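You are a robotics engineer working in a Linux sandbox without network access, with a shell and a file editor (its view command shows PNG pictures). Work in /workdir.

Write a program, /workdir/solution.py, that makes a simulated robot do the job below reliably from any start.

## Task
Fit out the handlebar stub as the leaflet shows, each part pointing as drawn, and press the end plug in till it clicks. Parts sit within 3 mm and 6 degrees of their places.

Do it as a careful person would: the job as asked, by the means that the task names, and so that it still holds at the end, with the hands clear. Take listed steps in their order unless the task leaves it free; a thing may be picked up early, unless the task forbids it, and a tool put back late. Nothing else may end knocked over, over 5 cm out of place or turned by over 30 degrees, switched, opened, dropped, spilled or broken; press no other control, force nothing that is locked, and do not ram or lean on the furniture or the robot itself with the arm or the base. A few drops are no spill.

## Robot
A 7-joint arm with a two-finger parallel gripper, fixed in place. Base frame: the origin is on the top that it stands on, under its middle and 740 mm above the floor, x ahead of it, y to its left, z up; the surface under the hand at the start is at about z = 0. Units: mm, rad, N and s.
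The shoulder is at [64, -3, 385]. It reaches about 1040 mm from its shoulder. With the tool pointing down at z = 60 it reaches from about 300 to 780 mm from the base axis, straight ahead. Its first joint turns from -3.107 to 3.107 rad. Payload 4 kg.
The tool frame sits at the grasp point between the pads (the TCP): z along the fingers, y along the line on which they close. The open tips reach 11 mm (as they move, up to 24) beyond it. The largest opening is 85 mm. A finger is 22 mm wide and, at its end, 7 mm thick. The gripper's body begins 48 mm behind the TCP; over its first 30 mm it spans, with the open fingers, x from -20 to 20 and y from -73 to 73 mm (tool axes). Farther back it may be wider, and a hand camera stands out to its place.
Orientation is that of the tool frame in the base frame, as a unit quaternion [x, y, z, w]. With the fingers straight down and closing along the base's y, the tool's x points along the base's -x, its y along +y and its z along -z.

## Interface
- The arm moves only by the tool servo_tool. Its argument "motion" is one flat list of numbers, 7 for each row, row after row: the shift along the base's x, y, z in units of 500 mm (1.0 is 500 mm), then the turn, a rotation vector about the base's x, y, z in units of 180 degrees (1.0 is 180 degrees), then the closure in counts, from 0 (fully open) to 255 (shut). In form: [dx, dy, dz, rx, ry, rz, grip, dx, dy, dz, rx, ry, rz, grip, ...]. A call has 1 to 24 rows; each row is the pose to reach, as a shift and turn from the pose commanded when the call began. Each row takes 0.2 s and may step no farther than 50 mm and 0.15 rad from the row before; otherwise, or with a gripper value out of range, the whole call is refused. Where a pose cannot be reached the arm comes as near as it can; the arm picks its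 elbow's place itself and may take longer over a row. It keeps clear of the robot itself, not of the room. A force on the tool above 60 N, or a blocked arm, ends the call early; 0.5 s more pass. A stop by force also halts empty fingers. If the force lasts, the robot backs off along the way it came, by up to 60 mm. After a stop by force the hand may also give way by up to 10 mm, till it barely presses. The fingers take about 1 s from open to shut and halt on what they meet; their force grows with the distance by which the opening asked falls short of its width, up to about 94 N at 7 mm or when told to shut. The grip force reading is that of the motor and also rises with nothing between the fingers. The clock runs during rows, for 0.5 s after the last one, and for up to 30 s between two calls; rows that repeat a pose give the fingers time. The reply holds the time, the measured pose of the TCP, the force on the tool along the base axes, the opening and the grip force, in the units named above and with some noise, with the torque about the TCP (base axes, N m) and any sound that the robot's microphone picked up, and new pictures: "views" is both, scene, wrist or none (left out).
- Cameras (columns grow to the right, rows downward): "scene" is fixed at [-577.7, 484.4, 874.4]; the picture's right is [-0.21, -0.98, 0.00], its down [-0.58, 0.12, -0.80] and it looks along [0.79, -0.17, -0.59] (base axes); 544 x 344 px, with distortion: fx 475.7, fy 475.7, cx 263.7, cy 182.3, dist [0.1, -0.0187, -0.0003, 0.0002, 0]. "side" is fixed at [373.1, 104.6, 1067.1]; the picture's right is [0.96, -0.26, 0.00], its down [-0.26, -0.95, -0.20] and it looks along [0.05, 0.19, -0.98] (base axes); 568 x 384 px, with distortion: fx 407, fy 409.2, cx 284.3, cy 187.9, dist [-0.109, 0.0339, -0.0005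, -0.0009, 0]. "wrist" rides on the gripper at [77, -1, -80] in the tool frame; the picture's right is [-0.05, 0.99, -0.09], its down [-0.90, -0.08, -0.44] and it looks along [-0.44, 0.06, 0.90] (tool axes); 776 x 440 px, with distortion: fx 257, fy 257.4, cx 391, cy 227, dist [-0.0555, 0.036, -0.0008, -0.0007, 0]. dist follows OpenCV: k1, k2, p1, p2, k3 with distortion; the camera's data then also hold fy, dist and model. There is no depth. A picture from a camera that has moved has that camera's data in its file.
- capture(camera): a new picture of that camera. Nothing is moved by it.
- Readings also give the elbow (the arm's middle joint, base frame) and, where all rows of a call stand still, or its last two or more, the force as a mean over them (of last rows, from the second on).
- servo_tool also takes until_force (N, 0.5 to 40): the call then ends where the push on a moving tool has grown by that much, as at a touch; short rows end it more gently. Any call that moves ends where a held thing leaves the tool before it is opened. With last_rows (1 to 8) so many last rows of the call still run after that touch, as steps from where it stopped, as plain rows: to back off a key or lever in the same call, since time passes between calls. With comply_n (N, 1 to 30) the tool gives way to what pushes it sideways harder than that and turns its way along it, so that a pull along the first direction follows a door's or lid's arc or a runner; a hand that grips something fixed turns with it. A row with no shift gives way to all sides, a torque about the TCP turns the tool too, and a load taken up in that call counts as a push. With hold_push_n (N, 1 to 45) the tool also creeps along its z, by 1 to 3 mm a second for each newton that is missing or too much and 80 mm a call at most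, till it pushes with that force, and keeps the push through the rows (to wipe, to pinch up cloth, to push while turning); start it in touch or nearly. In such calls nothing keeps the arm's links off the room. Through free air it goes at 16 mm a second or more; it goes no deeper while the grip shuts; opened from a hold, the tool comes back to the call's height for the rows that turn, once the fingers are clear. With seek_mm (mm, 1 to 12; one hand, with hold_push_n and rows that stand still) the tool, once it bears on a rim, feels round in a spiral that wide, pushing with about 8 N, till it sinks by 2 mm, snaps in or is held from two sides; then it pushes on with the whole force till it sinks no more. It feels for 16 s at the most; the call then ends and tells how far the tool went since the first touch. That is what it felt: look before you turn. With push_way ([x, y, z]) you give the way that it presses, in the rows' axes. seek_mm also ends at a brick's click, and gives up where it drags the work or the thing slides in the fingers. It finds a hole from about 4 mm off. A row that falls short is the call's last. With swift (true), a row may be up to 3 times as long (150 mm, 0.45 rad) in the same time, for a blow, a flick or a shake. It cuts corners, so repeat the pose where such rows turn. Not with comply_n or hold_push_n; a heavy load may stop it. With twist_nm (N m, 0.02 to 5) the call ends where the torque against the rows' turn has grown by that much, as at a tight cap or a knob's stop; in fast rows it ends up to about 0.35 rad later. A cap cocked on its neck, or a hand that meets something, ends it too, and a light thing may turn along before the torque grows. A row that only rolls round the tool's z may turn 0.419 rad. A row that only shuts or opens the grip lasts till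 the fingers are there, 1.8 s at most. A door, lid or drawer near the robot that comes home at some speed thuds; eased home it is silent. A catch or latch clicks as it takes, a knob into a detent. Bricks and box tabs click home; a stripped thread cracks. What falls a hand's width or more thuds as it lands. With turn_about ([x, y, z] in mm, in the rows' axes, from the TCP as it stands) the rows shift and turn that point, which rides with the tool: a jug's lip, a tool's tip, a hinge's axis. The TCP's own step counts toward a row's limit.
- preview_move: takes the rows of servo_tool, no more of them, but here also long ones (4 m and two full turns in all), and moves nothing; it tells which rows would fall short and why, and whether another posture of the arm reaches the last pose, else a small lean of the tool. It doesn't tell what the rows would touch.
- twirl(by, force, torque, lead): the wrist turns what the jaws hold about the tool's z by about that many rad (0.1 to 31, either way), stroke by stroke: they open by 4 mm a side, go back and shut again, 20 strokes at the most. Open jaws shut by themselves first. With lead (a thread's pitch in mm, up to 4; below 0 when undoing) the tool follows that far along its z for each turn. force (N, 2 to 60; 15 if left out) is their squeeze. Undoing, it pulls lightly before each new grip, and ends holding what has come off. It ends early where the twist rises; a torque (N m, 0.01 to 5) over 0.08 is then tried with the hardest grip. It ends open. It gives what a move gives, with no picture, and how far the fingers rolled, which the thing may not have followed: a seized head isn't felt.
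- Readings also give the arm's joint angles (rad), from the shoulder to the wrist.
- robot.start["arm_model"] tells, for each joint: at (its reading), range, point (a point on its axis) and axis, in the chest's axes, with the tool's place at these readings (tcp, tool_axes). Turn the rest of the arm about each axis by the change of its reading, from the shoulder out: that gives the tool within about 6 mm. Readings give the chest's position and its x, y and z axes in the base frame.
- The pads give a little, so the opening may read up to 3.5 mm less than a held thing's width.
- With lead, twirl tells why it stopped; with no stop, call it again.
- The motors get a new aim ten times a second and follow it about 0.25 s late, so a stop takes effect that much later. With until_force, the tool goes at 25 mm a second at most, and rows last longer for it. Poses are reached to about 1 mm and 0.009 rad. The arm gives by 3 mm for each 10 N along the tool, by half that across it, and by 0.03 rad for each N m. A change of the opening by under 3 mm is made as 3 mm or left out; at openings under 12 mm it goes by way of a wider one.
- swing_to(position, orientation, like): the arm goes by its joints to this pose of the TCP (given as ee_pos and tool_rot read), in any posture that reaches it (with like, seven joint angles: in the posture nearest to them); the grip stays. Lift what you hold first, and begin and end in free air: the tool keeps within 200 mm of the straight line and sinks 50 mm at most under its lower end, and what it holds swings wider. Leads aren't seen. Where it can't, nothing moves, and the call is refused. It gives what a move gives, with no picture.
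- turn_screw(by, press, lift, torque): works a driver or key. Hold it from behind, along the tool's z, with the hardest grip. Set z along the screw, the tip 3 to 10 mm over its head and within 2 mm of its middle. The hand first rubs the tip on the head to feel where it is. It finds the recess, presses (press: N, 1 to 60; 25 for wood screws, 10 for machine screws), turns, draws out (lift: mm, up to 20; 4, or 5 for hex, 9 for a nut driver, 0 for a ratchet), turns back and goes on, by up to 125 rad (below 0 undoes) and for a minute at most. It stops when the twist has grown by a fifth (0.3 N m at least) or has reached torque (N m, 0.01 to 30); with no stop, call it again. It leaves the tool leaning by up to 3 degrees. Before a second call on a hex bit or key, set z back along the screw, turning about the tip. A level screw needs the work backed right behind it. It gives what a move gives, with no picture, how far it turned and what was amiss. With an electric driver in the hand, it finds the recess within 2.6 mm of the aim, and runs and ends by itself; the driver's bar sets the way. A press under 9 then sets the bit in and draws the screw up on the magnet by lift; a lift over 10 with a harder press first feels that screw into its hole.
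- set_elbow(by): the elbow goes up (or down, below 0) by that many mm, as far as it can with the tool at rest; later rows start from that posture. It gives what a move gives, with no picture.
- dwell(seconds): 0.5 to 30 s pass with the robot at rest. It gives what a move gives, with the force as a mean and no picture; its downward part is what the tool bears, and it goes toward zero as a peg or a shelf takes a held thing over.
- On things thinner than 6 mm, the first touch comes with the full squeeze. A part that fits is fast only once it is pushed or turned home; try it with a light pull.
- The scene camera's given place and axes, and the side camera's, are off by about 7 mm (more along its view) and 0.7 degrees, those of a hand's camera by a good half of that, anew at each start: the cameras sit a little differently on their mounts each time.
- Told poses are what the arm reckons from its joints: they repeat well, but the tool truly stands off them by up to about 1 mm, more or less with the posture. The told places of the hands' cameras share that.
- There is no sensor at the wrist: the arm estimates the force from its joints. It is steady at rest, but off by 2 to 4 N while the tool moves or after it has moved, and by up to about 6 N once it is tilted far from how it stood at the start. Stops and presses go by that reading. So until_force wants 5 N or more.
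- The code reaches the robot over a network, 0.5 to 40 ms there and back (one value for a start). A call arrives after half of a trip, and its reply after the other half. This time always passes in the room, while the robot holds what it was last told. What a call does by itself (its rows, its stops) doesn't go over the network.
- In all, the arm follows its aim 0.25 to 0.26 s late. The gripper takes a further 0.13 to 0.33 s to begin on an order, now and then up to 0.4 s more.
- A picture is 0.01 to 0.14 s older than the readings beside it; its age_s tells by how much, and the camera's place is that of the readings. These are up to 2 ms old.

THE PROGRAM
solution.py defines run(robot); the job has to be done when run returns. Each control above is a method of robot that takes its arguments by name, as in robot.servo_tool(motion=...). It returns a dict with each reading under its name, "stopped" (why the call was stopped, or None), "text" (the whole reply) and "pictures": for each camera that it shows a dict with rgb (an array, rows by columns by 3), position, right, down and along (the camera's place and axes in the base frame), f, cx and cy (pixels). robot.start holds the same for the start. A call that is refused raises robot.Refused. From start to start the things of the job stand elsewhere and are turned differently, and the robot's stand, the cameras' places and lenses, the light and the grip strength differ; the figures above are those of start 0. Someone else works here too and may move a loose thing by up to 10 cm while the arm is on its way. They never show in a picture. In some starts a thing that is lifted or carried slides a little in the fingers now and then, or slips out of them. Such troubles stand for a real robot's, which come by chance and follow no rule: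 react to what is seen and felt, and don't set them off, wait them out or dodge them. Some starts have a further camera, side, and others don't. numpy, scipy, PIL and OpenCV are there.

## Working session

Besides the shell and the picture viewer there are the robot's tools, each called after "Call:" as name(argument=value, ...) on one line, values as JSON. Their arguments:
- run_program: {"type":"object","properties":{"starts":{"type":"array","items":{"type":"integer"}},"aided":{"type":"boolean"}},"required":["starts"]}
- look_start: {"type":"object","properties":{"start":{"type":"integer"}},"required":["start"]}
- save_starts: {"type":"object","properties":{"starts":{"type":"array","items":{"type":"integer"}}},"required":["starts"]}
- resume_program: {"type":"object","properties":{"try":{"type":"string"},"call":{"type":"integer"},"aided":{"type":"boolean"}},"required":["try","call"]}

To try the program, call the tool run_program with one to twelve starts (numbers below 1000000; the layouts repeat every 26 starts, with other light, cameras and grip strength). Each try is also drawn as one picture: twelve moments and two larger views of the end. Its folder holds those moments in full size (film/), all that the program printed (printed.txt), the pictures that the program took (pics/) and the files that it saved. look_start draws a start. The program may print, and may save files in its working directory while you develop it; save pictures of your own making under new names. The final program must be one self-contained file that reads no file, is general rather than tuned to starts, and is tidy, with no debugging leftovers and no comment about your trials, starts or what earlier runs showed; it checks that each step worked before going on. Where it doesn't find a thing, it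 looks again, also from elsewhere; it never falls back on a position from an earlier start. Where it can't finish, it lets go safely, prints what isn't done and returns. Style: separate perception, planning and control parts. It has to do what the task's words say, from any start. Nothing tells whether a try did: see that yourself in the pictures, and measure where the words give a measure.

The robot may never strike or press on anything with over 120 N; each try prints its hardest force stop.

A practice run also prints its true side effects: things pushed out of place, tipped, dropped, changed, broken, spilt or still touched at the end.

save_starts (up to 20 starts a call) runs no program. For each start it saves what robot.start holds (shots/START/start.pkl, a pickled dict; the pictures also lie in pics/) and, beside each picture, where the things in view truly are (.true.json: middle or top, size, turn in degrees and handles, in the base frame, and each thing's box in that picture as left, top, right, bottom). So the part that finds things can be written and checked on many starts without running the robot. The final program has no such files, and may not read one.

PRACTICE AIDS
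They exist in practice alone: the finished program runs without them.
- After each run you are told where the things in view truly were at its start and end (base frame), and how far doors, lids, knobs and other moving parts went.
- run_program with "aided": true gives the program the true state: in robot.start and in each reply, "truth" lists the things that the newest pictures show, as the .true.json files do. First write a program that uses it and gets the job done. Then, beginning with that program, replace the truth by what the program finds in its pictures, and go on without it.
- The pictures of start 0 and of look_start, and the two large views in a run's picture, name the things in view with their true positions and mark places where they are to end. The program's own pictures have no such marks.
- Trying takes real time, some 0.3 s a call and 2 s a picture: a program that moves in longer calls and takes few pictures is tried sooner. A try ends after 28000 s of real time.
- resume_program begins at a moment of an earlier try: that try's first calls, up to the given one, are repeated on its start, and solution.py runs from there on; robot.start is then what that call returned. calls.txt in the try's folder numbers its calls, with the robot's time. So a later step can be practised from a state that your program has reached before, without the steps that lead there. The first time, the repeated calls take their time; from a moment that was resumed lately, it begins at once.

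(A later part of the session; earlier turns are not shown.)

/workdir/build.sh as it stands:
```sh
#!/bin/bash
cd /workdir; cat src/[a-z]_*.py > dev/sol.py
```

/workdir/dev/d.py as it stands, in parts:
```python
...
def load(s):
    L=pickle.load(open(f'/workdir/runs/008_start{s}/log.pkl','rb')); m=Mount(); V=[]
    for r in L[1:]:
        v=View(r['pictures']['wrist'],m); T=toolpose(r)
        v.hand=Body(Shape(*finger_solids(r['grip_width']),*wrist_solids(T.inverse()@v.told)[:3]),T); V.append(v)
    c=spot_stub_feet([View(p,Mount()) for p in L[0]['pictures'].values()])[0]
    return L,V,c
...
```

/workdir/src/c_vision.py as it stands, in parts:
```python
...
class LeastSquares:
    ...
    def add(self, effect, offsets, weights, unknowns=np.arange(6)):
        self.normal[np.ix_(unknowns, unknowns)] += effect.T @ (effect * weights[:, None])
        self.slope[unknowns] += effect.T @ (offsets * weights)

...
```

View /workdir/start0/pics/000_scene.png

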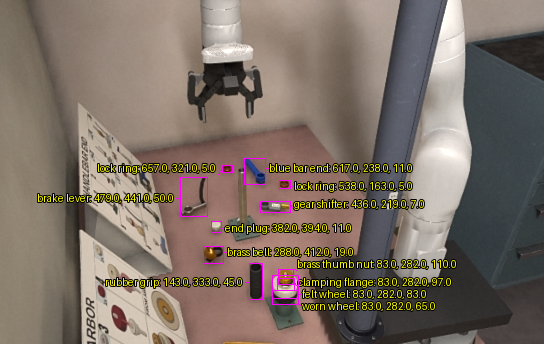

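```bash
cd /workdir && ls runs/007_start28 runs/007_start28/film; head -c 2500 runs/007_start28/calls.txt; python - <<'E'
import pickle
L=pickle.load(open('runs/007_start28/log.pkl','rb'))
print(len(L))
seen=set()
for r in L:
    k=tuple(sorted(r.keys()))
    if k not in seen:
        seen.add(k); print(k); print(r['text'][:900]); print('---')
print(L[1]['pictures'].keys(), {k:v for k,v in list(L[1]['pictures'].values())[0].items() if k!='rgb'} if L[1]['pictures'] else None)
E
cat runs/007_start28/printed.txt | cut -c1-220 | head -120
```

```text
runs/007_start28:
calls.txt
film
film.png
log.pkl
pics
printed.txt
solution.py

runs/007_start28/film:
00_0s.png
01_19s.png
02_47s.png
03_92s.png
04_117s.png
05_133s.png
06_157s.png
07_166s.png
08_196s.png
09_230s.png
10_249s.png
11_265s.png
1 3.6 s swing_to
2 5.3 s servo_tool
3 6.4 s servo_tool
4 7.3 s servo_tool
5 8.2 s servo_tool
6 9.2 s servo_tool
7 11.4 s servo_tool
8 13.3 s servo_tool
9 16.0 s swing_to
10 16.9 s servo_tool
11 17.9 s servo_tool
12 18.8 s servo_tool
13 20.7 s servo_tool
14 28.6 s servo_tool
15 29.9 s servo_tool
16 30.7 s servo_tool
17 32.7 s servo_tool
18 46.8 s swing_to
19 48.5 s servo_tool
20 49.6 s servo_tool
21 50.6 s servo_tool
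22 51.5 s servo_tool
23 52.4 s servo_tool
24 54.6 s servo_tool
25 56.5 s servo_tool
26 72.7 s swing_to
27 73.6 s servo_tool
28 74.5 s servo_tool
29 75.4 s servo_tool
30 76.5 s servo_tool
31 77.4 s servo_tool
32 86.7 s servo_tool
33 91.6 s servo_tool
34 92.9 s servo_tool
35 93.6 s servo_tool
36 95.2 s servo_tool
37 109.4 s swing_to
38 111.1 s servo_tool
39 112.2 s servo_tool
40 113.1 s servo_tool
41 114.0 s servo_tool
42 114.9 s servo_tool
43 117.1 s servo_tool
44 119.2 s servo_tool
45 124.3 s swing_to
46 125.2 s servo_tool
47 126.2 s servo_tool
48 127.1 s servo_tool
49 129.0 s servo_tool
50 131.6 s servo_tool
51 132.9 s servo_tool
52 133.8 s servo_tool
53 135.1 s servo_tool
54 141.1 s swing_to
55 142.8 s servo_tool
56 143.9 s servo_tool
57 144.8 s servo_tool
58 145.7 s servo_tool
59 146.6 s servo_tool
60 148.7 s servo_tool
61 150.6 s servo_tool
62 156.6 s swing_to
63 157.5 s servo_tool
64 158.4 s servo_tool
65 159.3 s servo_tool
66 161.2 s servo_tool
67 162.8 s servo_tool
68 164.3 s servo_tool
69 165.0 s servo_tool
70 165.9 s servo_tool
71 168.3 s swing_to
72 170.1 s servo_tool
73 171.2 s servo_tool
74 172.1 s servo_tool
75 173.0 s servo_tool
76 173.9 s servo_tool
77 175.6 s servo_tool
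78 177.6 s servo_tool
79 180.0 s swing_to
80 180.9 s servo_tool
81 181.8 s servo_tool
82 182.7 s servo_tool
83 183.8 s servo_tool
84 184.7 s servo_tool
85 194.8 s servo_tool
86 196.1 s servo_tool
87 197.4 s servo_tool
88 198.3 s servo_tool
89 199.6 s servo_tool
90 202.5 s swing_to
91 204.2 s servo_tool
92 205.4 s servo_tool
93 206.3 s servo_tool
94 207.2 s servo_tool
95 208.1 s servo_tool
96 210.3 s servo_tool
97 212.2 s servo_tool
98 224.4 s swing_to
99 225.3 s servo_tool
100 226.2 s servo_tool
101 227.2 s servo_tool
102 229.1 s servo_tool
103 230.3 s servo_tool
104 231.7 s servo_tool
105 232.4 s servo_tool
106 233.5 s servo_tool
107 241.9 s swing_to
108 243.7 s servo_tool
109 244.8 s servo_tool
110 245.7 s servo_tool
111 246.6 s servo_tool
112 247.5 s servo_tool
113 249.2 s servo_tool
114 251.1 s servo_tool
115 253.3 s swing_to
116 254.3 s servo_tool
117 255.2 58
('chest axes', 'chest position', 'ee_pos', 'elbow', 'grip_force', 'grip_width', 'joint angles', "joints allow a turn about the tool's z of", 'pictures', 'stopped', 'text', 'time_s', 'tool_rot', 'truth', 'wrist_force', 'wrist_torque')
time_s: 5.3
ee_pos: [573.0, 281.6, 62.6]
tool_rot: [0.39, 0.897, -0.084, 0.192]
wrist_force: [-1.2, 1.1, -1.2]
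wrist_torque: [-0.16, -0.06, 0.04]
grip_width: 53.2
grip_force: 0.0
joint angles: [0.745, 1.065, 0.051, 1.391, 0.567, 0.756, 1.169]
elbow: [334.1, 245.9, 587.8]
joints allow a turn about the tool's z of: [5.411, -2.269]
chest position: [0.0, -0.0, 384.8]
chest axes: [[1.0, 0.0, 0.0], [0.0, 1.0, 0.0], [0.0, 0.0, 1.0]]
---
('chest axes', 'chest position', 'ee_pos', 'elbow', 'grip_force', 'grip_width', 'joint angles', "joints allow a turn about the tool's z of", 'mean force', 'pictures', 'stopped', 'text', 'time_s', 'tool_rot', 'truth', 'wrist_force', 'wrist_torque')
time_s: 11.4
ee_pos: [573.4, 282.1, 18.7]
tool_rot: [0.391, 0.896, -0.082, 0.193]
wrist_force: [-1.3, 0.8, -1.6]
mean force: [-1.33, 0.86, -1.57]
wrist_torque: [-0.23, -0.14, 0.0]
grip_width: 33.6
grip_force: 57.9
joint angles: [0.756, 1.15, 0.068, 1.37, 0.583, 0.695, 1.126]
elbow: [342.9, 259.0, 556.0]
joints allow a turn about the tool's z of: [5.411, -2.269]
chest position: [0.0, -0.0, 384.8]
chest axes: [[1.0, 0.0, 0.0], [0.0, 1.0, 0.0], [0.0, 0.0, 1.0]]
---
('chest axes', 'chest position', 'ee_pos', 'elbow', 'grip_force', 'grip_width', 'joint angles', "joints allow a turn about the tool's z of", 'pictures', 'stopped', 'stopped in row 10', 'text', 'time_s', 'tool_rot', 'truth', 'wrist_force', 'wrist_torque')
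time_s: 28.6
ee_pos: [359.9, 301.5, 41.5]
tool_rot: [-0.028, 0.978, 0.008, 0.208]
wrist_force: [-1.6, 1.0, 0.7]
wrist_torque: [-0.17, -0.07, -0.03]
grip_width: 33.6
grip_force: 57.3
joint angles: [1.56, 1.075, 0.742, 2.22, 0.888, -0.332, 1.101]
elbow: [71.0, 372.0, 580.9]
joints allow a turn about the tool's z of: [6.283, -2.618]
chest position: [0.0, -0.0, 384.8]
chest axes: [[1.0, 0.0, 0.0], [0.0, 1.0, 0.0], [0.0, 0.0, 1.0]]
stopped in row 10: the force on the tool changed by as much as was asked; the commanded pose now lies on the row's line, as far along as the tool got
---
('chest axes', 'chest position', 'ee_pos', 'elbow', 'grip_force', 'grip_width', 'joint angles', "joints allow a turn about the tool's z of", 'pictures', 'stopped', 'stopped in row 3', 'text', 'time_s', 'tool_rot', 'truth', 'wrist_force', 'wrist_torque')
time_s: 76.5
ee_pos: [453.7, 307.9, 310.3]
tool_rot: [-0.036, 0.999, -0.003, 0.0]
wrist_force: [-1.2, 0.4, -1.7]
wrist_torque: [0.03, 0.18, -0.07]
grip_width: 10.8
grip_force: 53.6
joint angles: [0.62, 0.534, -0.072, 1.456, 0.045, 1.155, 2.513]
elbow: [237.2, 120.0, 746.9]
joints allow a turn about the tool's z of: [6.283, -1.396]
chest position: [0.0, -0.0, 384.8]
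chest axes: [[1.0, 0.0, 0.0], [0.0, 1.0, 0.0], [0.0, 0.0, 1.0]]
stopped in row 3: the force on the tool changed by as much as was asked; the commanded pose now lies on the row's line, as far along as the tool got
---
('chest axes', 'chest position', 'ee_pos', 'elbow', 'grip_force', 'grip_width', 'joint angles', "joints allow a turn about the tool's z of", 'mean force', 'pictures', 'stopped', 'text', 'the tool went since the first touch', 'time_s', 'tool_rot', 'truth', 'wrist_force', 'wrist_torque')
time_s: 86.7
ee_pos: [452.5, 307.2, 230.6]
tool_rot: [-0.036, 0.999, 0.001, -0.005]
wrist_force: [-0.2, -0.1, -1.5]
mean force: [-0.26, 0.47, -0.36]
wrist_torque: [0.0, 0.08, 0.12]
grip_width: 10.8
grip_force: 53.5
joint angles: [0.599, 0.632, -0.093, 1.573, 0.058, 0.949, 2.506]
elbow: [268.1, 135.1, 725.0]
joints allow a turn about the tool's z of: [6.283, -1.396]
the tool went since the first touch: [-1.7, -0.9, -79.6]
chest position: [0.0, -0.0, 384.8]
chest axes: [[1.0, 0.0, 0.0], [0.0, 1.0, 0.0], [0.0, 0.0, 1.0]]
---
('chest axes', 'chest position', 'ee_pos', 'elbow', 'grip_force', 'grip_width', 'joint angles', "joints allow a turn about the tool's z of", 'pictures', 'stopped', 'stopped in row 6', 'text', 'time_s', 'tool_rot', 'truth', 'wrist_force', 'wrist_torque')
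time_s: 91.6
ee_pos: [452.7, 307.3, 131.4]
tool_rot: [-0.036, 0.999, 0.001, -0.006]
wrist_force: [-0.2, 0.3, 1.4]
wrist_torque: [0.04, 0.06, 0.16]
grip_width: 10.8
grip_force: 54.1
joint angles: [0.606, 0.794, -0.08, 1.648, 0.077, 0.712, 2.494]
elbow: [308.9, 165.8, 680.0]
joints allow a turn about the tool's z of: [6.283, -1.396]
chest position: [0.0, -0.0, 384.8]
chest axes: [[1.0, 0.0, 0.0], [0.0, 1.0, 0.0], [0.0, 0.0, 1.0]]
stopped in row 6: the force on the tool changed by as much as was asked; the commanded pose now lies on the row's line, as far along as the tool got
---
('chest axes', 'chest position', 'ee_pos', 'elbow', 'grip_force', 'grip_width', 'heard', 'joint angles', "joints allow a turn about the tool's z of", 'mean force', 'pictures', 'stopped', 'text', 'time_s', 'tool_rot', 'truth', 'wrist_force', 'wrist_torque')
time_s: 132.9
ee_pos: [400.9, 303.6, 163.0]
tool_rot: [1.0, 0.031, 0.0, 0.0]
wrist_force: [-0.7, 0.2, -2.6]
mean force: [-1.79, -0.04, -2.45]
wrist_torque: [-0.15, 0.11, 0.16]
grip_width: 45.2
grip_force: 0.1
joint angles: [0.716, 0.663, -0.014, 1.798, 0.012, 0.682, -0.675]
elbow: [259.1, 166.0, 717.1]
joints allow a turn about the tool's z of: [3.316, -4.712]
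chest position: [0.0, -0.0, 384.8]
chest axes: [[1.0, 0.0, 0.0], [0.0, 1.0, 0.0], [0.0, 0.0, 1.0]]
heard: thud
---
('chest axes', 'chest position', 'ee_pos', 'elbow', 'grip_force', 'grip_width', 'joint angles', "joints allow a turn about the tool's z of", 'pictures', 'stopped', 'stopped in row 2', 'text', 'time_s', 'tool_rot', 'truth', 'wrist_force', 'wrist_torque')
time_s: 162.8
ee_pos: [401.6, 303.6, 274.1]
tool_rot: [0.999, 0.034, 0.001, -0.001]
wrist_force: [-0.5, -0.3, -1.9]
wrist_torque: [-0.04, 0.14, 0.17]
grip_width: 27.6
grip_force: 6.6
joint angles: [0.71, 0.482, -0.019, 1.677, 0.009, 0.981, -0.663]
elbow: [211.0, 123.1, 758.2]
joints allow a turn about the tool's z of: [3.316, -4.712]
chest position: [0.0, -0.0, 384.8]
chest axes: [[1.0, 0.0, 0.0], [0.0, 1.0, 0.0], [0.0, 0.0, 1.0]]
stopped in row 2: the force on the tool changed by as much as was asked; the commanded pose now lies on the row's line, as far along as the tool got
---
('chest axes', 'chest position', 'ee_pos', 'elbow', 'grip_force', 'grip_width', 'joint angles', "joints allow a turn about the tool's z of", 'pictures', 'stopped', 'stops so far', 'text', 'time_s', 'tool_rot', 'truth', 'wrist_force', 'wrist_torque')
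time_s: 182.7
ee_pos: [421.7, 305.3, 247.7]
tool_rot: [1.0, 0.022, 0.001, -0.006]
wrist_force: [30.8, 4.3, 12.4]
wrist_torque: [-0.06, 1.63, -0.26]
grip_width: 32.8
grip_force: 46.2
joint angles: [0.691, 0.545, -0.005, 1.667, -0.005, 0.922, -0.648]
elbow: [231.1, 134.9, 745.0]
joints allow a turn about the tool's z of: [3.316, -4.712]
chest position: [0.0, -0.0, 384.8]
chest axes: [[1.0, 0.0, -0.0001], [0.0, 1.0, 0.0001], [0.0001, -0.0001, 1.0]]
stops so far: 1, the hardest at 76 N
---
('chest axes', 'chest position', 'ee_pos', 'elbow', 'grip_force', 'grip_width', 'joint angles', "joints allow a turn about the tool's z of", 'pictures', 'stopped', 'stopped in row 3', 'stops so far', 'text', 'time_s', 'tool_rot', 'truth', 'wrist_force', 'wrist_torque')
time_s: 183.8
ee_pos: [422.1, 305.1, 247.8]
tool_rot: [1.0, 0.024, 0.0, -0.009]
wrist_force: [2.4, 1.8, -1.6]
wrist_torque: [0.1, 0.42, 0.2]
grip_width: 32.8
grip_force: 43.9
joint angles: [0.682, 0.545, -0.01, 1.667, -0.01, 0.922, -0.635]
elbow: [232.0, 132.9, 745.1]
joints allow a turn about the tool's z of: [3.316, -4.712]
chest position: [0.0, -0.0, 384.8]
chest axes: [[1.0, 0.0, 0.0], [0.0, 1.0, 0.0], [0.0, 0.0, 1.0]]
stops so far: 1, the hardest at 76 N
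stopped in row 3: the force on the tool changed by as much as was asked; the commanded pose now lies on the row's line, as far along as the tool got
---
('chest axes', 'chest position', 'ee_pos', 'elbow', 'grip_force', 'grip_width', 'heard', 'joint angles', "joints allow a turn about the tool's z of", 'mean force', 'pictures', 'stopped', 'stops so far', 'text', 'the tool went since the first touch', 'time_s', 'tool_rot', 'truth', 'wrist_force', 'wrist_torque')
time_s: 194.8
ee_pos: [425.6, 304.9, 167.6]
tool_rot: [0.997, 0.016, 0.071, -0.003]
wrist_force: [-1.0, 0.9, -0.2]
mean force: [0.7, 1.2, 2.03]
wrist_torque: [0.02, 0.2, 0.16]
grip_width: 32.4
grip_force: 36.6
joint angles: [0.806, 0.635, 0.082, 1.852, 0.079, 0.548, -0.775]
elbow: [236.9, 177.2, 723.0]
joints allow a turn about the tool's z of: [3.316, -4.712]
the tool went since the first touch: [3.7, -0.1, -80.1]
chest position: [0.0, -0.0, 384.8]
chest axes: [[1.0, 0.0, 0.0], [0.0, 1.0, 0.0], [0.0, 0.0, 1.0]]
heard: thud
stops so far: 1, the hardest at 76 N
---
('chest axes', 'chest position', 'ee_pos', 'elbow', 'grip_force', 'grip_width', 'joint angles', "joints allow a turn about the tool's z of", 'mean force', 'pictures', 'stopped', 'stops so far', 'text', 'time_s', 'tool_rot', 'truth', 'wrist_force', 'wrist_torque')
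time_s: 197.4
ee_pos: [425.7, 304.3, 186.7]
tool_rot: [0.997, 0.016, 0.071, -0.003]
wrist_force: [-0.4, 0.9, -0.3]
mean force: [-0.4, 0.87, -0.35]
wrist_torque: [-0.11, 0.22, -0.13]
grip_width: 45.6
grip_force: 0.1
joint angles: [0.806, 0.599, 0.082, 1.84, 0.079, 0.597, -0.771]
elbow: [228.0, 168.0, 732.2]
joints allow a turn about the tool's z of: [3.316, -4.712]
chest position: [0.0, -0.0, 384.8]
chest axes: [[1.0, 0.0, 0.0], [0.0, 1.0, 0.0], [0.0, 0.0, 1.0]]
stops so far: 1, the hardest at 76 N
---
('chest axes', 'chest position', 'ee_pos', 'elbow', 'grip_force', 'grip_width', 'joint angles', "joints allow a turn about the tool's z of", 'pictures', 'stopped', 'stopped in row 5', 'stops so far', 'text', 'time_s', 'tool_rot', 'truth', 'wrist_force', 'wrist_torque')
time_s: 257.6
ee_pos: [400.9, 303.6, 240.5]
tool_rot: [1.0, 0.031, 0.0, 0.0]
wrist_force: [-0.5, -0.6, -0.6]
wrist_torque: [0.01, -0.01, 0.1]
grip_width: 29.2
grip_force: 41.9
joint angles: [0.728, 0.529, 0.005, 1.723, -0.003, 0.89, -0.661]
elbow: [222.0, 136.9, 747.9]
joints allow a turn about the tool's z of: [3.316, -4.712]
chest position: [0.0, -0.0, 384.8]
chest axes: [[1.0, 0.0, 0.0], [0.0, 1.0, 0.0], [0.0, 0.0, 1.0]]
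stops so far: 1, the hardest at 76 N
stopped in row 5: the force on the tool changed by as much as was asked; the commanded pose now lies on the row's line, as far along as the tool got
---
('chest axes', 'chest position', 'ee_pos', 'elbow', 'grip_force', 'grip_width', 'heard', 'joint angles', "joints allow a turn about the tool's z of", 'mean force', 'pictures', 'stopped', 'stops so far', 'text', 'time_s', 'tool_rot', 'truth', 'wrist_force', 'wrist_torque')
time_s: 261.2
ee_pos: [402.7, 304.1, 219.7]
tool_rot: [0.999, 0.031, 0.003, -0.002]
wrist_force: [-6.0, -9.0, 34.0]
mean force: [-6.27, -8.77, 29.02]
wrist_torque: [-0.42, 0.32, 0.27]
grip_width: 29.2
grip_force: 39.6
joint angles: [0.728, 0.562, 0.005, 1.749, -0.002, 0.824, -0.66]
elbow: [231.0, 144.9, 740.9]
joints allow a turn about the tool's z of: [3.316, -4.712]
chest position: [-0.2, -0.1, 384.8]
chest axes: [[1.0, 0.0, 0.0005], [0.0, 1.0, 0.0004], [-0.0005, -0.0004, 1.0]]
heard: snap
stops so far: 1, the hardest at 76 N
---
dict_keys(['scene', 'wrist']) {'position': array([-201.7,   23.5,  712.3]), 'right': array([ 0.3636, -0.9315,  0.    ]), 'down': array([-0.589 , -0.2299, -0.7748]), 'along': array([ 0.7217,  0.2817, -0.6323]), 'f': 431.4, 'cx': 267.1, 'cy': 176.4, 'fy': 431.3, 'dist': array([ 0.0499, -0.0057, -0.0001, -0.0011,  0.    ]), 'model': 'radial', 'age_s': 0.023}
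===== shifter
swing [0.72 0.76 0.   1.3  0.47 1.11 1.39] 0.0 [0.714, 0.761, -0.007, 1.3, 0.478, 1.112, 1.381] (array([ 0.2, -0.3,  0.4]), array([ 0.03, -0.18, -0.16])) 3.6 None
   err [-0.16  0.08 -0.35] [ 0.03 -0.18 -0.16]
   err [ 0.14 -0.12 -0.15] [-0.15  0.2   0.27]
   err [0.04 0.58 0.35]
at 9.2 [573.3, 282.6, 18.6] [ 0.   0.5 -0.1] [-0.12 -0.29 -0.2 ] F [-0.7, 0.7, -1.9] [-0.22, -0.05, -0.05] w 53.2 0.1 {"joints allow a turn about the tool's z of": [5.411, -2.269]}
grip 11.4 [573.4, 282.1, 18.7] [ 0.1  0.  -0. ] [-0.12 -0.29 -0.2 ] F [-1.3, 0.8, -1.6] [-0.23, -0.14, 0.0] w 33.6 57.9 {'mean force': [-1.33, 0.86, -1.57], "joints allow a turn about the tool's z of": [5.411, -2.269]}
< truncated lines 367-372 >
... [ 0.14 -0.17 -0.18] F [-2.8, 0.5, -1.3] [-0.05, -0.19, -0.07] w 33.6 58.0 {"joints allow a turn about the tool's z of": [5.585, -1.745]}
in 20.7 [359.8, 301.3, 216.3] [-0.4  0.1 -0.1] [ 0.14 -0.17 -0.18] F [-1.8, 0.5, 0.1] [-0.13, -0.06, 0.11] w 33.6 57.9 {"joints allow a turn about the tool's z of": [5.76, -1.92]}
STOP stopped in row 10: the force on the tool changed by as much as was asked; the commanded pose now lies on the row's line, as far along as the tool got []
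down 28.6 [359.9, 301.5, 41.5] [0. 0. 0.] [0. 0. 0.] F [-1.6, 1.0, 0.7] [-0.17, -0.07, -0.03] w 33.6 57.3 {"joints allow a turn about the tool's z of": [6.283, -2.618], 'stopped in row 10': "the force on the tool changed
open 29.9 [359.9, 301.5, 41.5] [0. 0. 0.] [0. 0. 0.] F [-1.4, 1.0, 0.3] [-0.18, -0.06, -0.03] w 43.2 0.0 {'mean force': [-1.47, 0.98, 0.43], "joints allow a turn about the tool's z of": [6.283, -2.618]}
up 32.7 [343.7, 299.4, 320.3] [ 0.  -1.1  0.3] [0.08 0.23 0.14] F [-3.1, 1.2, -1.6] [-0.1, -0.33, -0.27] w 43.2 0.1 {"joints allow a turn about the tool's z of": [2.443, -1.396]}
[('gear shifter', [370.0, 302.0, 21.0], 3.0, 3, [12.0, 30.0])]
===== lever
swing [ 0.52  0.22  0.    1.86 -0.    1.06 -2.92] 0.0 [0.543, 0.218, 0.023, 1.866, -0.003, 1.056, -2.913] (array([ 0.6,  0. , -0.3]), array([ 0.04, -0.11,  0.12])) 46.8 None
   err [-0.13  0.13  0.09] [ 0.04 -0.11  0.12]
   err [-0.13  0.13  0.09] [ 0.04 -0.11  0.12]
   err [-0.13  0.13 -0.01]
at 52.4 [375.8, 184.2, 92.2] [-0.4  0.4  0.2] [-0.15  0.07 -0.16] F [0.1, 0.5, -0.7] [-0.23, 0.33, 0.0] w 33.2 0.8 {"joints allow a turn about the tool's z of": [1.222, -6.283]}
grip 54.6 [375.8, 184.2, 92.1] [-0.4  0.4  0.1] [-0.15  0.07 -0.16] F [0.1, 0.4, -0.6] [-0.24, 0.33, 0.0] w 10.8 53.4 {'mean force': [0.08, 0.54, -0.66], "joints allow a turn about the tool's z of": [1.222, -6.283]}
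lift 56.5 [375.6, 183.9, 332.2] [-0.3 -0.2 -0. ] [-0.04  0.11 -0.16] F [-0.2, 0.3, -1.9] [-0.08, 0.14, 0.01] w 10.8 53.9 {"joints allow a turn about the tool's z of": [0.349, -6.283]}
swing [0.66 0.51 0.   1.41 0.   1.22 2.55] 0.0 [0.62, 0.506, -0.063, 1.415, 0.031, 1.218, 2.519] (array([-0.4, -0.3, -0.2]), array([ 0.23, -0.11, -0.15])) 72.7 None
   err [-0.27 -0.37  0.1 ] [ 0.11  0.   -0.15]
   err [0.73 0.13 0.1 ] [ 0.23  0.01 -0.15]
   err [-0.27 -0.27 -0.  ]
over 75.4 [453.8, 307.1, 310.6] [ 0.2 -0.5  0.2] [ 0.   -0.11  0.13] F [-0.4, 0.2, -1.5] [0.07, 0.33, 0.08] w 10.8 53.5 {"joints allow a turn about the tool's z of": [6.283, -1.396]}
STOP stopped in row 3: the force on the tool changed by as much as was asked; the commanded pose now lies on the row's line, as far along as the tool got []
in 76.5 [453.7, 307.9, 310.3] [0. 0. 0.] [0. 0. 0.] F [-1.2, 0.4, -1.7] [0.03, 0.18, -0.07] w 10.8 53.6 {"joints allow a turn about the tool's z of": [6.283, -1.396], 'stopped in row 3': "the force on the tool changed by
rest 77.4 [453.7, 307.8, 310.5] [ 0.  -0.1  0.2] [ 0.01 -0.23  0.  ] F [-1.0, 0.5, -2.2] [0.01, 0.16, -0.07] w 10.8 53.7 {'mean force': [-1.05, 0.5, -2.03], "joints allow a turn about the tool's z of": [6.283, -1.396]}
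seek 86.7 [452.5, 307.2, 230.6] [ -1.2  -0.7 -79.7] [ 0.44  0.59 -0.  ] F [-0.2, -0.1, -1.5] [0.0, 0.08, 0.12] w 10.8 53.5 {'mean force': [-0.26, 0.47, -0.36], "joints allow a turn about the tool's z of": [6.283, -1.396]
STOP stopped in row 6: the force on the tool changed by as much as was asked; the commanded pose now lies on the row's line, as far along as the tool got []
down 91.6 [452.7, 307.3, 131.4] [0. 0. 0.] [0. 0. 0.] F [-0.2, 0.3, 1.4] [0.04, 0.06, 0.16] w 10.8 54.1 {"joints allow a turn about the tool's z of": [6.283, -1.396], 'stopped in row 6': "the force on the tool changed by
open 92.9 [452.2, 307.1, 131.2] [-0.5 -0.2 -0.2] [0. 0. 0.] F [-0.7, -0.3, 0.9] [-0.16, 0.06, 0.12] w 22.4 0.0 {'mean force': [-0.28, 0.14, 1.01], "joints allow a turn about the tool's z of": [6.283, -1.396]}
up 95.2 [452.3, 307.1, 320.4] [-0.4 -0.2  0.4] [ 0.   -0.11 -0.  ] F [-0.3, 1.0, -1.3] [-0.21, 0.16, 0.12] w 22.4 0.1 {"joints allow a turn about the tool's z of": [6.283, -1.396]}
[('gear shifter', [370.0, 302.0, 22.0], 3.0, 0, [14.0, 29.0]), ('brake lever', [424.0, 305.0, 84.0], 3.0, 2, [27.0, 140.0])]
===== bell
no reach
===== ring
swing [ 0.63  0.68  0.    1.38 -0.    1.08 -2.2 ] 0.0 [0.653, 0.679, 0.033, 1.379, -0.021, 1.086, -2.189] (array([-0.4,  0.2, -0.2]), array([-0.08,  0.08, -0.  ])) 109.4 None
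   err [-0.4  -0.02  0.11] [-0.08  0.08 -0.  ]
   err [-0.4  -0.02  0.01] [-0.08  0.08 -0.  ]
   err [0.7  0.48 0.01]
at 114.9 [496.9, 321.7, 15.6] [-0.1  0.4  0.1] [-0.24  0.24 -0.  ] F [-1.3, 0.5, -2.1] [-0.16, 0.12, 0.15] w 54.4 0.1 {"joints allow a turn about the tool's z of": [1.571, -6.109]}
grip 117.1 [496.8, 321.6, 15.7] [-0.2  0.3  0.2] [-0.16 -0.16 -0.  ] F [-0.7, 0.3, -2.1] [-0.11, 0.04, 0.09] w 32.4 35.0 {'mean force': [-0.78, 0.31, -2.19], "joints allow a turn about the tool's z of": [1.571, -6.109]}
lift 119.2 [496.5, 321.3, 256.5] [0.3 0.1 0.9] [-0.08 -0.08 -0.  ] F [-0.3, -0.1, -0.5] [0.04, 0.08, 0.16] w 32.4 35.1 {"joints allow a turn about the tool's z of": [1.571, -5.934]}
swing [ 0.73  0.5   0.    1.7  -0.    0.94 -0.66] 0.0 [0.712, 0.501, -0.019, 1.702, 0.012, 0.937, -0.67] (array([-0.1, -0.1, -0.3]), array([ 0.  , -0.11,  0.08])) 124.3 None
   err [-0.28 -0.03 -0.48] [ 0.   -0.11  0.08]
   err [ 0.12 -0.13  0.72] [ 0.12 -0.11  0.08]
   err [ 0.02  0.07 -0.28]
over 127.1 [400.9, 304.0, 233.7] [-0.1 -0.1 -0.1] [-0.    0.11  0.25] F [-0.8, 0.5, -0.4] [0.1, 0.08, 0.16] w 32.4 33.0 {"joints allow a turn about the tool's z of": [3.316, -4.712]}
in 129.0 [400.3, 303.7, 213.4] [-0.7 -0.4 -0.4] [-0.01  0.23  0.25] F [-3.7, -0.6, 0.2] [-0.03, 0.01, 0.12] w 32.4 32.8 {"joints allow a turn about the tool's z of": [3.316, -4.712]}
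down 131.6 [400.4, 303.8, 162.5] [-0.6 -0.3 -0.5] [-0.12  0.23  0.25] F [-4.5, -0.6, -2.1] [-0.15, 0.01, 0.25] w 32.4 33.5 {"joints allow a turn about the tool's z of": [3.316, -4.712]}
open 132.9 [400.9, 303.6, 163.0] [-0.1 -0.5  0. ] [ 0.12 -0.23  0.02] F [-0.7, 0.2, -2.6] [-0.15, 0.11, 0.16] w 45.2 0.1 {'mean force': [-1.79, -0.04, -2.45], "joints allow a turn about the tool's z of": [3.316, -4.712],
up 135.1 [401.1, 303.9, 320.2] [ 0.1 -0.2  0.2] [ 0.12 -0.23  0.02] F [-1.9, -0.1, -1.8] [-0.15, 0.0, 0.17] w 45.2 0.0 {"joints allow a turn about the tool's z of": [3.316, -4.712]}
[('gear shifter', [370.0, 303.0, 22.0], 1.0, 0, [14.0, 29.0]), ('brake lever', [421.0, 294.0, 84.0], -24.0, 2, [27.0, 140.0]), ('lock ring', [400.0, 303.0, 52.0], 90.0, 2, [46.0, 58.0])]
===== grip
swing [ 0.93  0.43  0.    1.56 -0.    1.15 -2.5 ] 0.0 [0.951, 0.433, 0.03, 1.557, -0.009, 1.154, -2.492] (array([ 0.1, -0. ,  0.5]), array([-0.24, -0.24, -0.16])) 141.1 None
   err [ 0.3  -0.32  0.05] [-0.24 -0.24 -0.16]
   err [-0.1  -0.12 -0.15] [ 0.32  0.   -0.16]
   err [ 0.1  -0.02 -0.15]
at 146.6 [336.9, 372.0, 89.1] [ 0.3 -0.5 -0.3] [0.24 0.24 0.16] F [-0.6, 0.0, -0.7] [-0.11, 0.27, -0.09] w 53.2 0.0 {"joints allow a turn about the tool's z of": [1.571, -6.283]}
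grip 148.7 [336.5, 372.8, 89.7] [-0.1  0.3  0.3] [-0.24  0.08  0.16] F [0.0, -0.2, -1.0] [-0.05, 0.26, -0.04] w 26.8 18.1 {'mean force': [-0.04, -0.18, -0.75], "joints allow a turn about the tool's z of": [1.571, -6.283]
lift 150.6 [336.6, 371.8, 329.9] [-0.2 -0.2  0.6] [ 0.   -0.16  0.08] F [-0.6, 0.0, -2.4] [0.0, 0.12, 0.06] w 28.0 6.9 {"joints allow a turn about the tool's z of": [1.571, -6.283]}
swing [ 0.73  0.42  0.    1.57 -0.    1.15 -0.66] 0.0 [0.717, 0.417, -0.016, 1.573, 0.009, 1.155, -0.672] (array([-0.2,  0.3, -0.1]), array([-0.23, -0.01, -0.15])) 156.6 None
   err [ 0.12 -0.13 -0.04] [-0.23  0.11 -0.15]
   err [-0.28 -0.23 -0.44] [ 0.23 -0.11  0.2 ]
   err [-0.28 -0.23  0.56]
over 159.3 [400.6, 303.7, 308.2] [-0.4 -0.6  0.1] [ 0.23 -0.11  0.25] F [-0.3, 0.8, -1.8] [-0.21, 0.11, 0.06] w 28.0 6.8 {"joints allow a turn about the tool's z of": [3.316, -4.712]}
in 161.2 [401.2, 304.0, 289.2] [ 0.2 -0.3  1.1] [ 0.12 -0.23  0.25] F [-1.1, -0.1, 0.3] [0.02, 0.08, 0.2] w 28.0 8.9 {"joints allow a turn about the tool's z of": [3.316, -4.712]}
STOP stopped in row 2: the force on the tool changed by as much as was asked; the commanded pose now lies on the row's line, as far along as the tool got []
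down 162.8 [401.6, 303.6, 274.1] [0. 0. 0.] [0. 0. 0.] F [-0.5, -0.3, -1.9] [-0.04, 0.14, 0.17] w 27.6 6.6 {"joints allow a turn about the tool's z of": [3.316, -4.712], 'stopped in row 2': "the force on the tool changed
open 164.3 [401.5, 304.4, 274.9] [-0.1  0.8  0.8] [-0.    0.11  0.  ] F [-0.3, 0.1, -1.5] [-0.01, 0.12, 0.16] w 44.8 0.0 {'mean force': [-0.63, 0.15, -1.57], "joints allow a turn about the tool's z of": [3.316, -4.712]}
up 165.9 [400.9, 303.9, 320.3] [-0.7  0.3  0.3] [0.11 0.   0.  ] F [-0.9, 0.9, -2.4] [-0.08, 0.03, -0.1] w 44.4 0.0 {"joints allow a turn about the tool's z of": [3.491, -4.712]}
[('gear shifter', [370.0, 303.0, 22.0], 1.0, 0, [14.0, 29.0]), ('brake lever', [421.0, 294.0, 84.0], -24.0, 2, [27.0, 140.0]), ('rubber grip', [401.0, 307.0, 248.0], -41.0, 4, [197.0, 300.0]), ('lock ring', [400.0, 303.0
===== ring
swing [ 0.17  0.86  0.    1.01  0.    1.27 -0.17] 0.0 [0.171, 0.867, 0.005, 1.0, -0.002, 1.278, -0.169] (array([ 0.3,  0. , -0.4]), array([-0.23,  0.23, -0.23])) 168.3 None
   err [ 0.02 -0.2   0.11] [-0.11  0.   -0.11]
   err [ 0.02 -0.2   0.11] [-0.11  0.   -0.11]
   err [-0.48  0.7   0.11]
at 173.9 [670.9, 105.2, 15.7] [-0.4  0.3  0.3] [-0.34 -0.    0.11] F [0.2, 0.9, -0.7] [-0.31, 0.17, 0.06] w 54.4 0.1 {"joints allow a turn about the tool's z of": [3.491, -3.84]}
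grip 175.6 [671.4, 104.9, 15.0] [ 0.1  0.  -0.4] [0.11 0.23 0.12] F [0.6, 0.1, -0.8] [-0.29, 0.25, 0.08] w 33.2 41.2 {'mean force': [0.51, 0.22, -0.76], "joints allow a turn about the tool's z of": [3.491, -3.84]}
lift 177.6 [671.2, 104.5, 256.4] [-0.2  0.   0.8] [0.11 0.23 0.12] F [-1.0, 0.0, -1.0] [-0.16, 0.19, -0.01] w 33.2 40.6 {"joints allow a turn about the tool's z of": [3.316, -3.665]}
swing [ 0.73  0.5   0.    1.7  -0.    0.94 -0.66] 0.0 [0.693, 0.515, 0.014, 1.665, 0.005, 0.942, -0.66] (array([26.1, -7.8,  2.4]), array([ 0.27, -1.25, -2.32])) 180.0 None
   err [27.32 -4.13 21.12] [ 1.97 -0.51 -1.98]
STOP stopped in row 2: the force on the tool passed its limit at 76 N (the readings are from after the stop); the commanded pose is now the measured one []
   err [26.02 -2.63 16.82] [ 1.95  0.06 -1.29]
   err [20.82  1.37 13.72]
over 182.7 [421.7, 305.3, 247.7] [20.8  1.4 13.7] [ 0.69 -0.09 -1.18] F [30.8, 4.3, 12.4] [-0.06, 1.63, -0.26] w 32.8 46.2 {"joints allow a turn about the tool's z of": [3.316, -4.712], 'stops so far': '1, the hardest at
STOP stopped in row 3: the force on the tool changed by as much as was asked; the commanded pose now lies on the row's line, as far along as the tool got []
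in 183.8 [422.1, 305.1, 247.8] [0. 0. 0.] [0. 0. 0.] F [2.4, 1.8, -1.6] [0.1, 0.42, 0.2] w 32.8 43.9 {"joints allow a turn about the tool's z of": [3.316, -4.712], 'stops so far': '1, the hardest at 76 N', 'stopped in ro
rest 184.7 [422.2, 305.0, 247.8] [ 0.1 -0.1  0. ] [0. 0. 0.] F [2.4, 1.7, -1.5] [0.1, 0.39, 0.19] w 32.8 43.4 {'mean force': [2.39, 1.7, -1.5], "joints allow a turn about the tool's z of": [3.316, -4.712], 'stops so far'
seek 194.8 [425.6, 304.9, 167.6] [  3.5  -0.2 -80.2] [-0.49 -8.15 -0.98] F [-1.0, 0.9, -0.2] [0.02, 0.2, 0.16] w 32.4 36.6 {'mean force': [0.7, 1.2, 2.03], "joints allow a turn about the tool's z of": [3.316, -4.712], 't
down 196.1 [425.7, 304.3, 186.7] [ 0.1 -0.6  0.5] [0. 0. 0.] F [-0.5, 0.9, -0.4] [-0.11, 0.22, -0.13] w 32.4 37.3 {"joints allow a turn about the tool's z of": [3.316, -4.712], 'stops so far': '1, the hardest at 76 N'}
open 197.4 [425.7, 304.3, 186.7] [ 0.1 -0.6  0.5] [0. 0. 0.] F [-0.4, 0.9, -0.3] [-0.11, 0.22, -0.13] w 45.6 0.1 {'mean force': [-0.4, 0.87, -0.35], "joints allow a turn about the tool's z of": [3.316, -4.712], 'stops so
up 199.6 [425.3, 304.8, 320.6] [-0.3 -0.1  0.6] [ 0.12 -0.34  0.01] F [-0.5, 0.0, -1.3] [0.05, 0.25, 0.12] w 45.6 0.2 {"joints allow a turn about the tool's z of": [3.316, -4.712], 'stops so far': '1, the hardest at 76 N
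[('gear shifter', [370.0, 303.0, 22.0], 2.0, 0, [14.0, 29.0]), ('brake lever', [421.0, 297.0, 84.0], -17.0, 0, [29.0, 139.0]), ('rubber grip', [400.0, 303.0, 106.0], -41.0, 0, [57.0, 156.0]), ('lock ring', [400.0, 304.0,
===== bar
swing [ 0.27  0.57  0.    1.59 -0.    0.99 -1.5 ] 0.0 [0.283, 0.564, 0.021, 1.59, -0.016, 0.986, -1.487] (array([ 0. , -0.4, -0.2]), array([ 0.09, -0.07, -0.26])) 202.5 None
   err [ 0.1  -0.15  0.01] [ 0.03 -0.16 -0.1 ]
   err [ 0.   -0.15  0.01] [ 0.03 -0.16 -0.1 ]
   err [ 0.   -0.15 -0.09]
at 208.1 [530.3, 131.8, 17.8] [ 0.1 -0.4 -0.1] [-0.09  0.07  0.2 ] F [-0.2, -0.5, -0.7] [0.17, 0.05, 0.04] w 45.6 0.1 {"joints allow a turn about the tool's z of": [2.443, -5.411], 'stops so far': '1, the hardest at 76 N
grip 210.3 [530.3, 131.8, 17.8] [ 0.1 -0.4 -0.1] [-0.09  0.07  0.2 ] F [-0.1, -0.5, -0.4] [0.2, 0.06, 0.04] w 23.2 44.9 {'mean force': [-0.16, -0.44, -0.56], "joints allow a turn about the tool's z of": [2.443, -5.411], 
lift 212.2 [529.6, 132.0, 258.9] [-0.7  0.1  1. ] [0.  0.  0.2] F [-1.0, 0.0, -3.0] [-0.07, 0.0, 0.06] w 23.2 44.4 {"joints allow a turn about the tool's z of": [2.443, -5.411], 'stops so far': '1, the hardest at 76 N'}
swing [0.68 0.55 0.   1.6  0.   0.99 2.52] 0.0 [0.656, 0.555, -0.04, 1.597, 0.026, 0.991, 2.499] (array([ 0.5,  0. , -0.2]), array([ 0.  ,  0.  , -0.15])) 224.4 None
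   err [-0.39 -0.39 -0.18] [ 0.    0.   -0.15]
   err [ 0.61  0.11 -0.58] [ 0.    0.   -0.15]
   err [ 0.11 -0.09  0.62]
over 227.2 [434.4, 306.0, 236.9] [ 0.3 -0.4 -0.1] [0.   0.   0.02] F [-2.0, 0.6, -0.8] [-0.16, -0.08, 0.04] w 23.2 44.5 {"joints allow a turn about the tool's z of": [6.283, -1.396], 'stops so far': '1, the hardest at 76
in 229.1 [434.4, 306.3, 216.9] [ 0.3 -0.1 -0.1] [0.   0.   0.02] F [-0.2, 1.5, -0.6] [-0.19, 0.08, 0.12] w 23.2 44.8 {"joints allow a turn about the tool's z of": [6.283, -1.396], 'stops so far': '1, the hardest at 76 N'
down 230.3 [434.3, 306.1, 199.3] [ 0.2 -0.3  0.4] [0.   0.   0.02] F [0.6, 0.8, 0.5] [-0.21, 0.17, 0.06] w 23.2 44.3 {"joints allow a turn about the tool's z of": [6.283, -1.396], 'stops so far': '1, the hardest at 76 N'
open 231.7 [434.3, 306.1, 199.1] [ 0.2 -0.3  0.2] [0.   0.   0.13] F [0.7, 0.8, 0.7] [-0.24, 0.19, 0.07] w 35.2 0.0 {'mean force': [0.7, 0.81, 0.68], "joints allow a turn about the tool's z of": [6.283, -1.396], 'stops s
up 233.5 [433.8, 306.4, 320.2] [-0.3  0.   0.2] [0.   0.   0.13] F [-1.7, 0.5, -1.8] [-0.32, 0.05, -0.08] w 35.6 0.0 {"joints allow a turn about the tool's z of": [6.283, -1.396], 'stops so far': '1, the hardest at 76 N'
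[('gear shifter', [370.0, 303.0, 22.0], 2.0, 0, [14.0, 29.0]), ('brake lever', [421.0, 297.0, 84.0], -17.0, 0, [29.0, 139.0]), ('rubber grip', [400.0, 304.0, 106.0], -41.0, 0, [56.0, 156.0]), ('lock ring', [400.0, 304.0,
```

```bash
cd /workdir && ./build.sh && timeout 570 python dev/t11.py 3 4 5 7 12 13 2>&1 | cut -c1-150
```

```text
== 3 [452.5 262.7  -5.3] 2.1 0.994 [] 0.8 12.8
    shift rubber grip (0, 0, 84) lean 0 yaw 0 open 49 n2 cost 0.00 [717. 185.  -5.] 1.3
   gear shifter NO PLAN 5
   brake lever (53, 0, 90) lean 5 yaw 180 open 28 n2 cost 0.50 slide 0 0.2
    shift bell (0, -25, 21.4) lean 0 yaw 270 open 53 n2 cost 0.80 [440.  22.  -5.] 3.3
   bell (0, 0, 6) lean 45 yaw 105 open 48 n2 cost 1.10 slide 0 0.7
   lock ring (0, 0, 5) lean 45 yaw 0 open 50 n2 cost 1.10 slide 0 8.1
   rubber grip (0, 0, 84) lean 0 yaw 0 open 49 n3 cost 0.20 slide 0 0.1
   lock ring (0, 0, 5) lean 0 yaw 0 open 50 n2 cost 0.20 slide 0 0.1
   bar end (0, 0, 12) lean 0 yaw 160 open 51 n2 cost 0.20 slide 0 0.5
   end plug (0, 0, 4) lean 0 yaw 0 open 46 n2 cost 0.20 slide 0 0.2
== 4 [458.6 278.4  -1.4] 4.1 0.997 [] 0.8 11.6
    shift brake lever (53, 0, 90) lean -10 yaw 180 open 28 n2 cost 0.08 [300. 392.   2.] 1.2
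   gear shifter (-34, 0, 7) lean 25 yaw 180 open 49 n3 cost 1.53 slide 0 0.5
   brake lever (53, 0, 90) lean -10 yaw 180 open 28 n2 cost 0.29 slide 0 0.1
    shift bell (0, 0, 6) lean 0 yaw 75 open 48 n2 cost 0.00 [668.  87.   2.] 1.3
    shift bell (0, 0, 6) lean 0 yaw 90 open 48 n2 cost 0.00 [308. 392.   2.] 1.3
   bell (0, 0, 6) lean 45 yaw 105 open 48 n2 cost 1.10 slide 0 0.5
   lock ring (0, 0, 5) lean 45 yaw 0 open 50 n2 cost 1.10 slide 0 7.4
   rubber grip (0, 0, 84) lean 5 yaw 0 open 49 n3 cost 0.30 slide 0 0.1
   lock ring (0, 0, 5) lean 0 yaw 0 open 50 n2 cost 0.20 slide 0 0.1
   bar end (0, 0, 12) lean -5 yaw 160 open 51 n2 cost 0.41 slide 0 0.5
   end plug (0, 0, 4) lean 0 yaw 0 open 46 n2 cost 0.20 slide 0 0.2
== 5 [345.7 261.2  -4.9] -2.7 1.02 [] 0.6 11.5
   gear shifter (-34, 0, 7) lean 25 yaw 180 open 50 n3 cost 0.70 slide 0 0.6
   brake lever (53, 0, 90) lean -20 yaw 180 open 28 n2 cost 0.53 slide 0 0.2
   bell (0, 0, 6) lean 45 yaw 105 open 49 n2 cost 1.10 slide 0 0.7
   lock ring (0, 0, 5) lean 45 yaw 0 open 51 n2 cost 1.10 slide 0 8.0
   rubber grip (0, 0, 84) lean 5 yaw 0 open 50 n2 cost 0.30 slide 0 0.1
   lock ring (0, 0, 5) lean 0 yaw 0 open 51 n2 cost 0.20 slide 0 0.1
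   bar end (0, 0, 12) lean 5 yaw -20 open 52 n2 cost 0.60 slide 0 0.5
   end plug (0, 0, 4) lean 0 yaw 0 open 47 n2 cost 0.20 slide 0 0.2
== 7 [ 275.3 -290.6   -6. ] -83.8 1.033 [] 1.1 11.5
    shift gear shifter (-34, 0, 7) lean 0 yaw 180 open 50 n2 cost 0.00 [ 254. -548.   -6.] 1.3
   gear shifter (0, 0, 7) lean 45 yaw 0 open 50 n2 cost 1.60 slide 0 0.5
   brake lever (53, 0, 90) lean -10 yaw 180 open 28 n2 cost 0.42 slide 0 0.2
    shift bell (0, 0, 6) lean 10 yaw 105 open 49 n2 cost 0.20 [ 233. -561.   -6.] 2.1
   bell (0, 0, 6) lean 45 yaw 105 open 49 n2 cost 1.10 slide 0 0.5
   lock ring (0, 0, 5) lean 45 yaw 0 open 51 n2 cost 1.10 slide 0 7.3
   rubber grip (0, 0, 84) lean 5 yaw 0 open 50 n2 cost 0.30 slide 0 0.1
   lock ring (0, 0, 5) lean 0 yaw 0 open 51 n2 cost 0.20 slide 0 0.1
   bar end (0, 0, 12) lean 0 yaw 160 open 52 n2 cost 0.20 slide 0 0.4
   end plug (0, 0, 4) lean 20 yaw 0 open 47 n2 cost 0.68 slide 0 4.9
== 12 [410.3 493.2  -7.2] 42.6 1.082 [] 0.9 11.9
   gear shifter (-34, 0, 7) lean 25 yaw 180 open 52 n3 cost 1.05 slide 0 0.6
   brake lever (53, 0, 90) lean 0 yaw 180 open 29 n2 cost 0.98 slide 0 0.2
   bell NO PLAN 0
   lock ring (0, 0, 5) lean -35 yaw 0 open 53 n2 cost 2.13 slide 30 8.4
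   rubber grip (0, 0, 84) lean 0 yaw 0 open 52 n2 cost 0.20 slide 0 0.1
   lock ring (0, 0, 5) lean 20 yaw 0 open 53 n3 cost 0.60 slide 0 0.1
    shift bar end (40, 0, 12) lean 20 yaw 0 open 33 n2 cost 1.20 [427. 241.  -6.] 1.4
   bar end (0, 0, 12) lean 0 yaw 160 open 54 n2 cost 0.20 slide 0 0.3
   end plug (0, 0, 4) lean 0 yaw 0 open 48 n2 cost 0.20 slide 0 0.2
== 13 [201.6 557.7  -3.5] 44.4 1.004 [] 0.8 11.6
   gear shifter (-34, 0, 7) lean 25 yaw 180 open 49 n2 cost 0.70 slide 0 0.6
   brake lever (53, 0, 90) lean 0 yaw 180 open 28 n3 cost 0.49 slide 0 0.2
    shift bell (0, 0, 6) lean 30 yaw 75 open 48 n3 cost 0.60 [249. 269.  -4.] 1.3
   bell (0, 0, 6) lean 45 yaw 105 open 48 n2 cost 1.10 slide 0 0.4
   lock ring (0, 0, 5) lean 45 yaw 0 open 50 n2 cost 1.10 slide 0 6.9
   rubber grip (0, 0, 84) lean 0 yaw 0 open 49 n2 cost 0.20 slide 0 0.1
   lock ring (0, 0, 5) lean 10 yaw 0 open 50 n3 cost 0.40 slide 0 0.1
   bar end (0, 0, 12) lean -5 yaw 180 open 51 n2 cost 0.34 slide 0 0.4
   end plug (0, 0, 4) lean 0 yaw 0 open 46 n2 cost 0.20 slide 0 0.2
```

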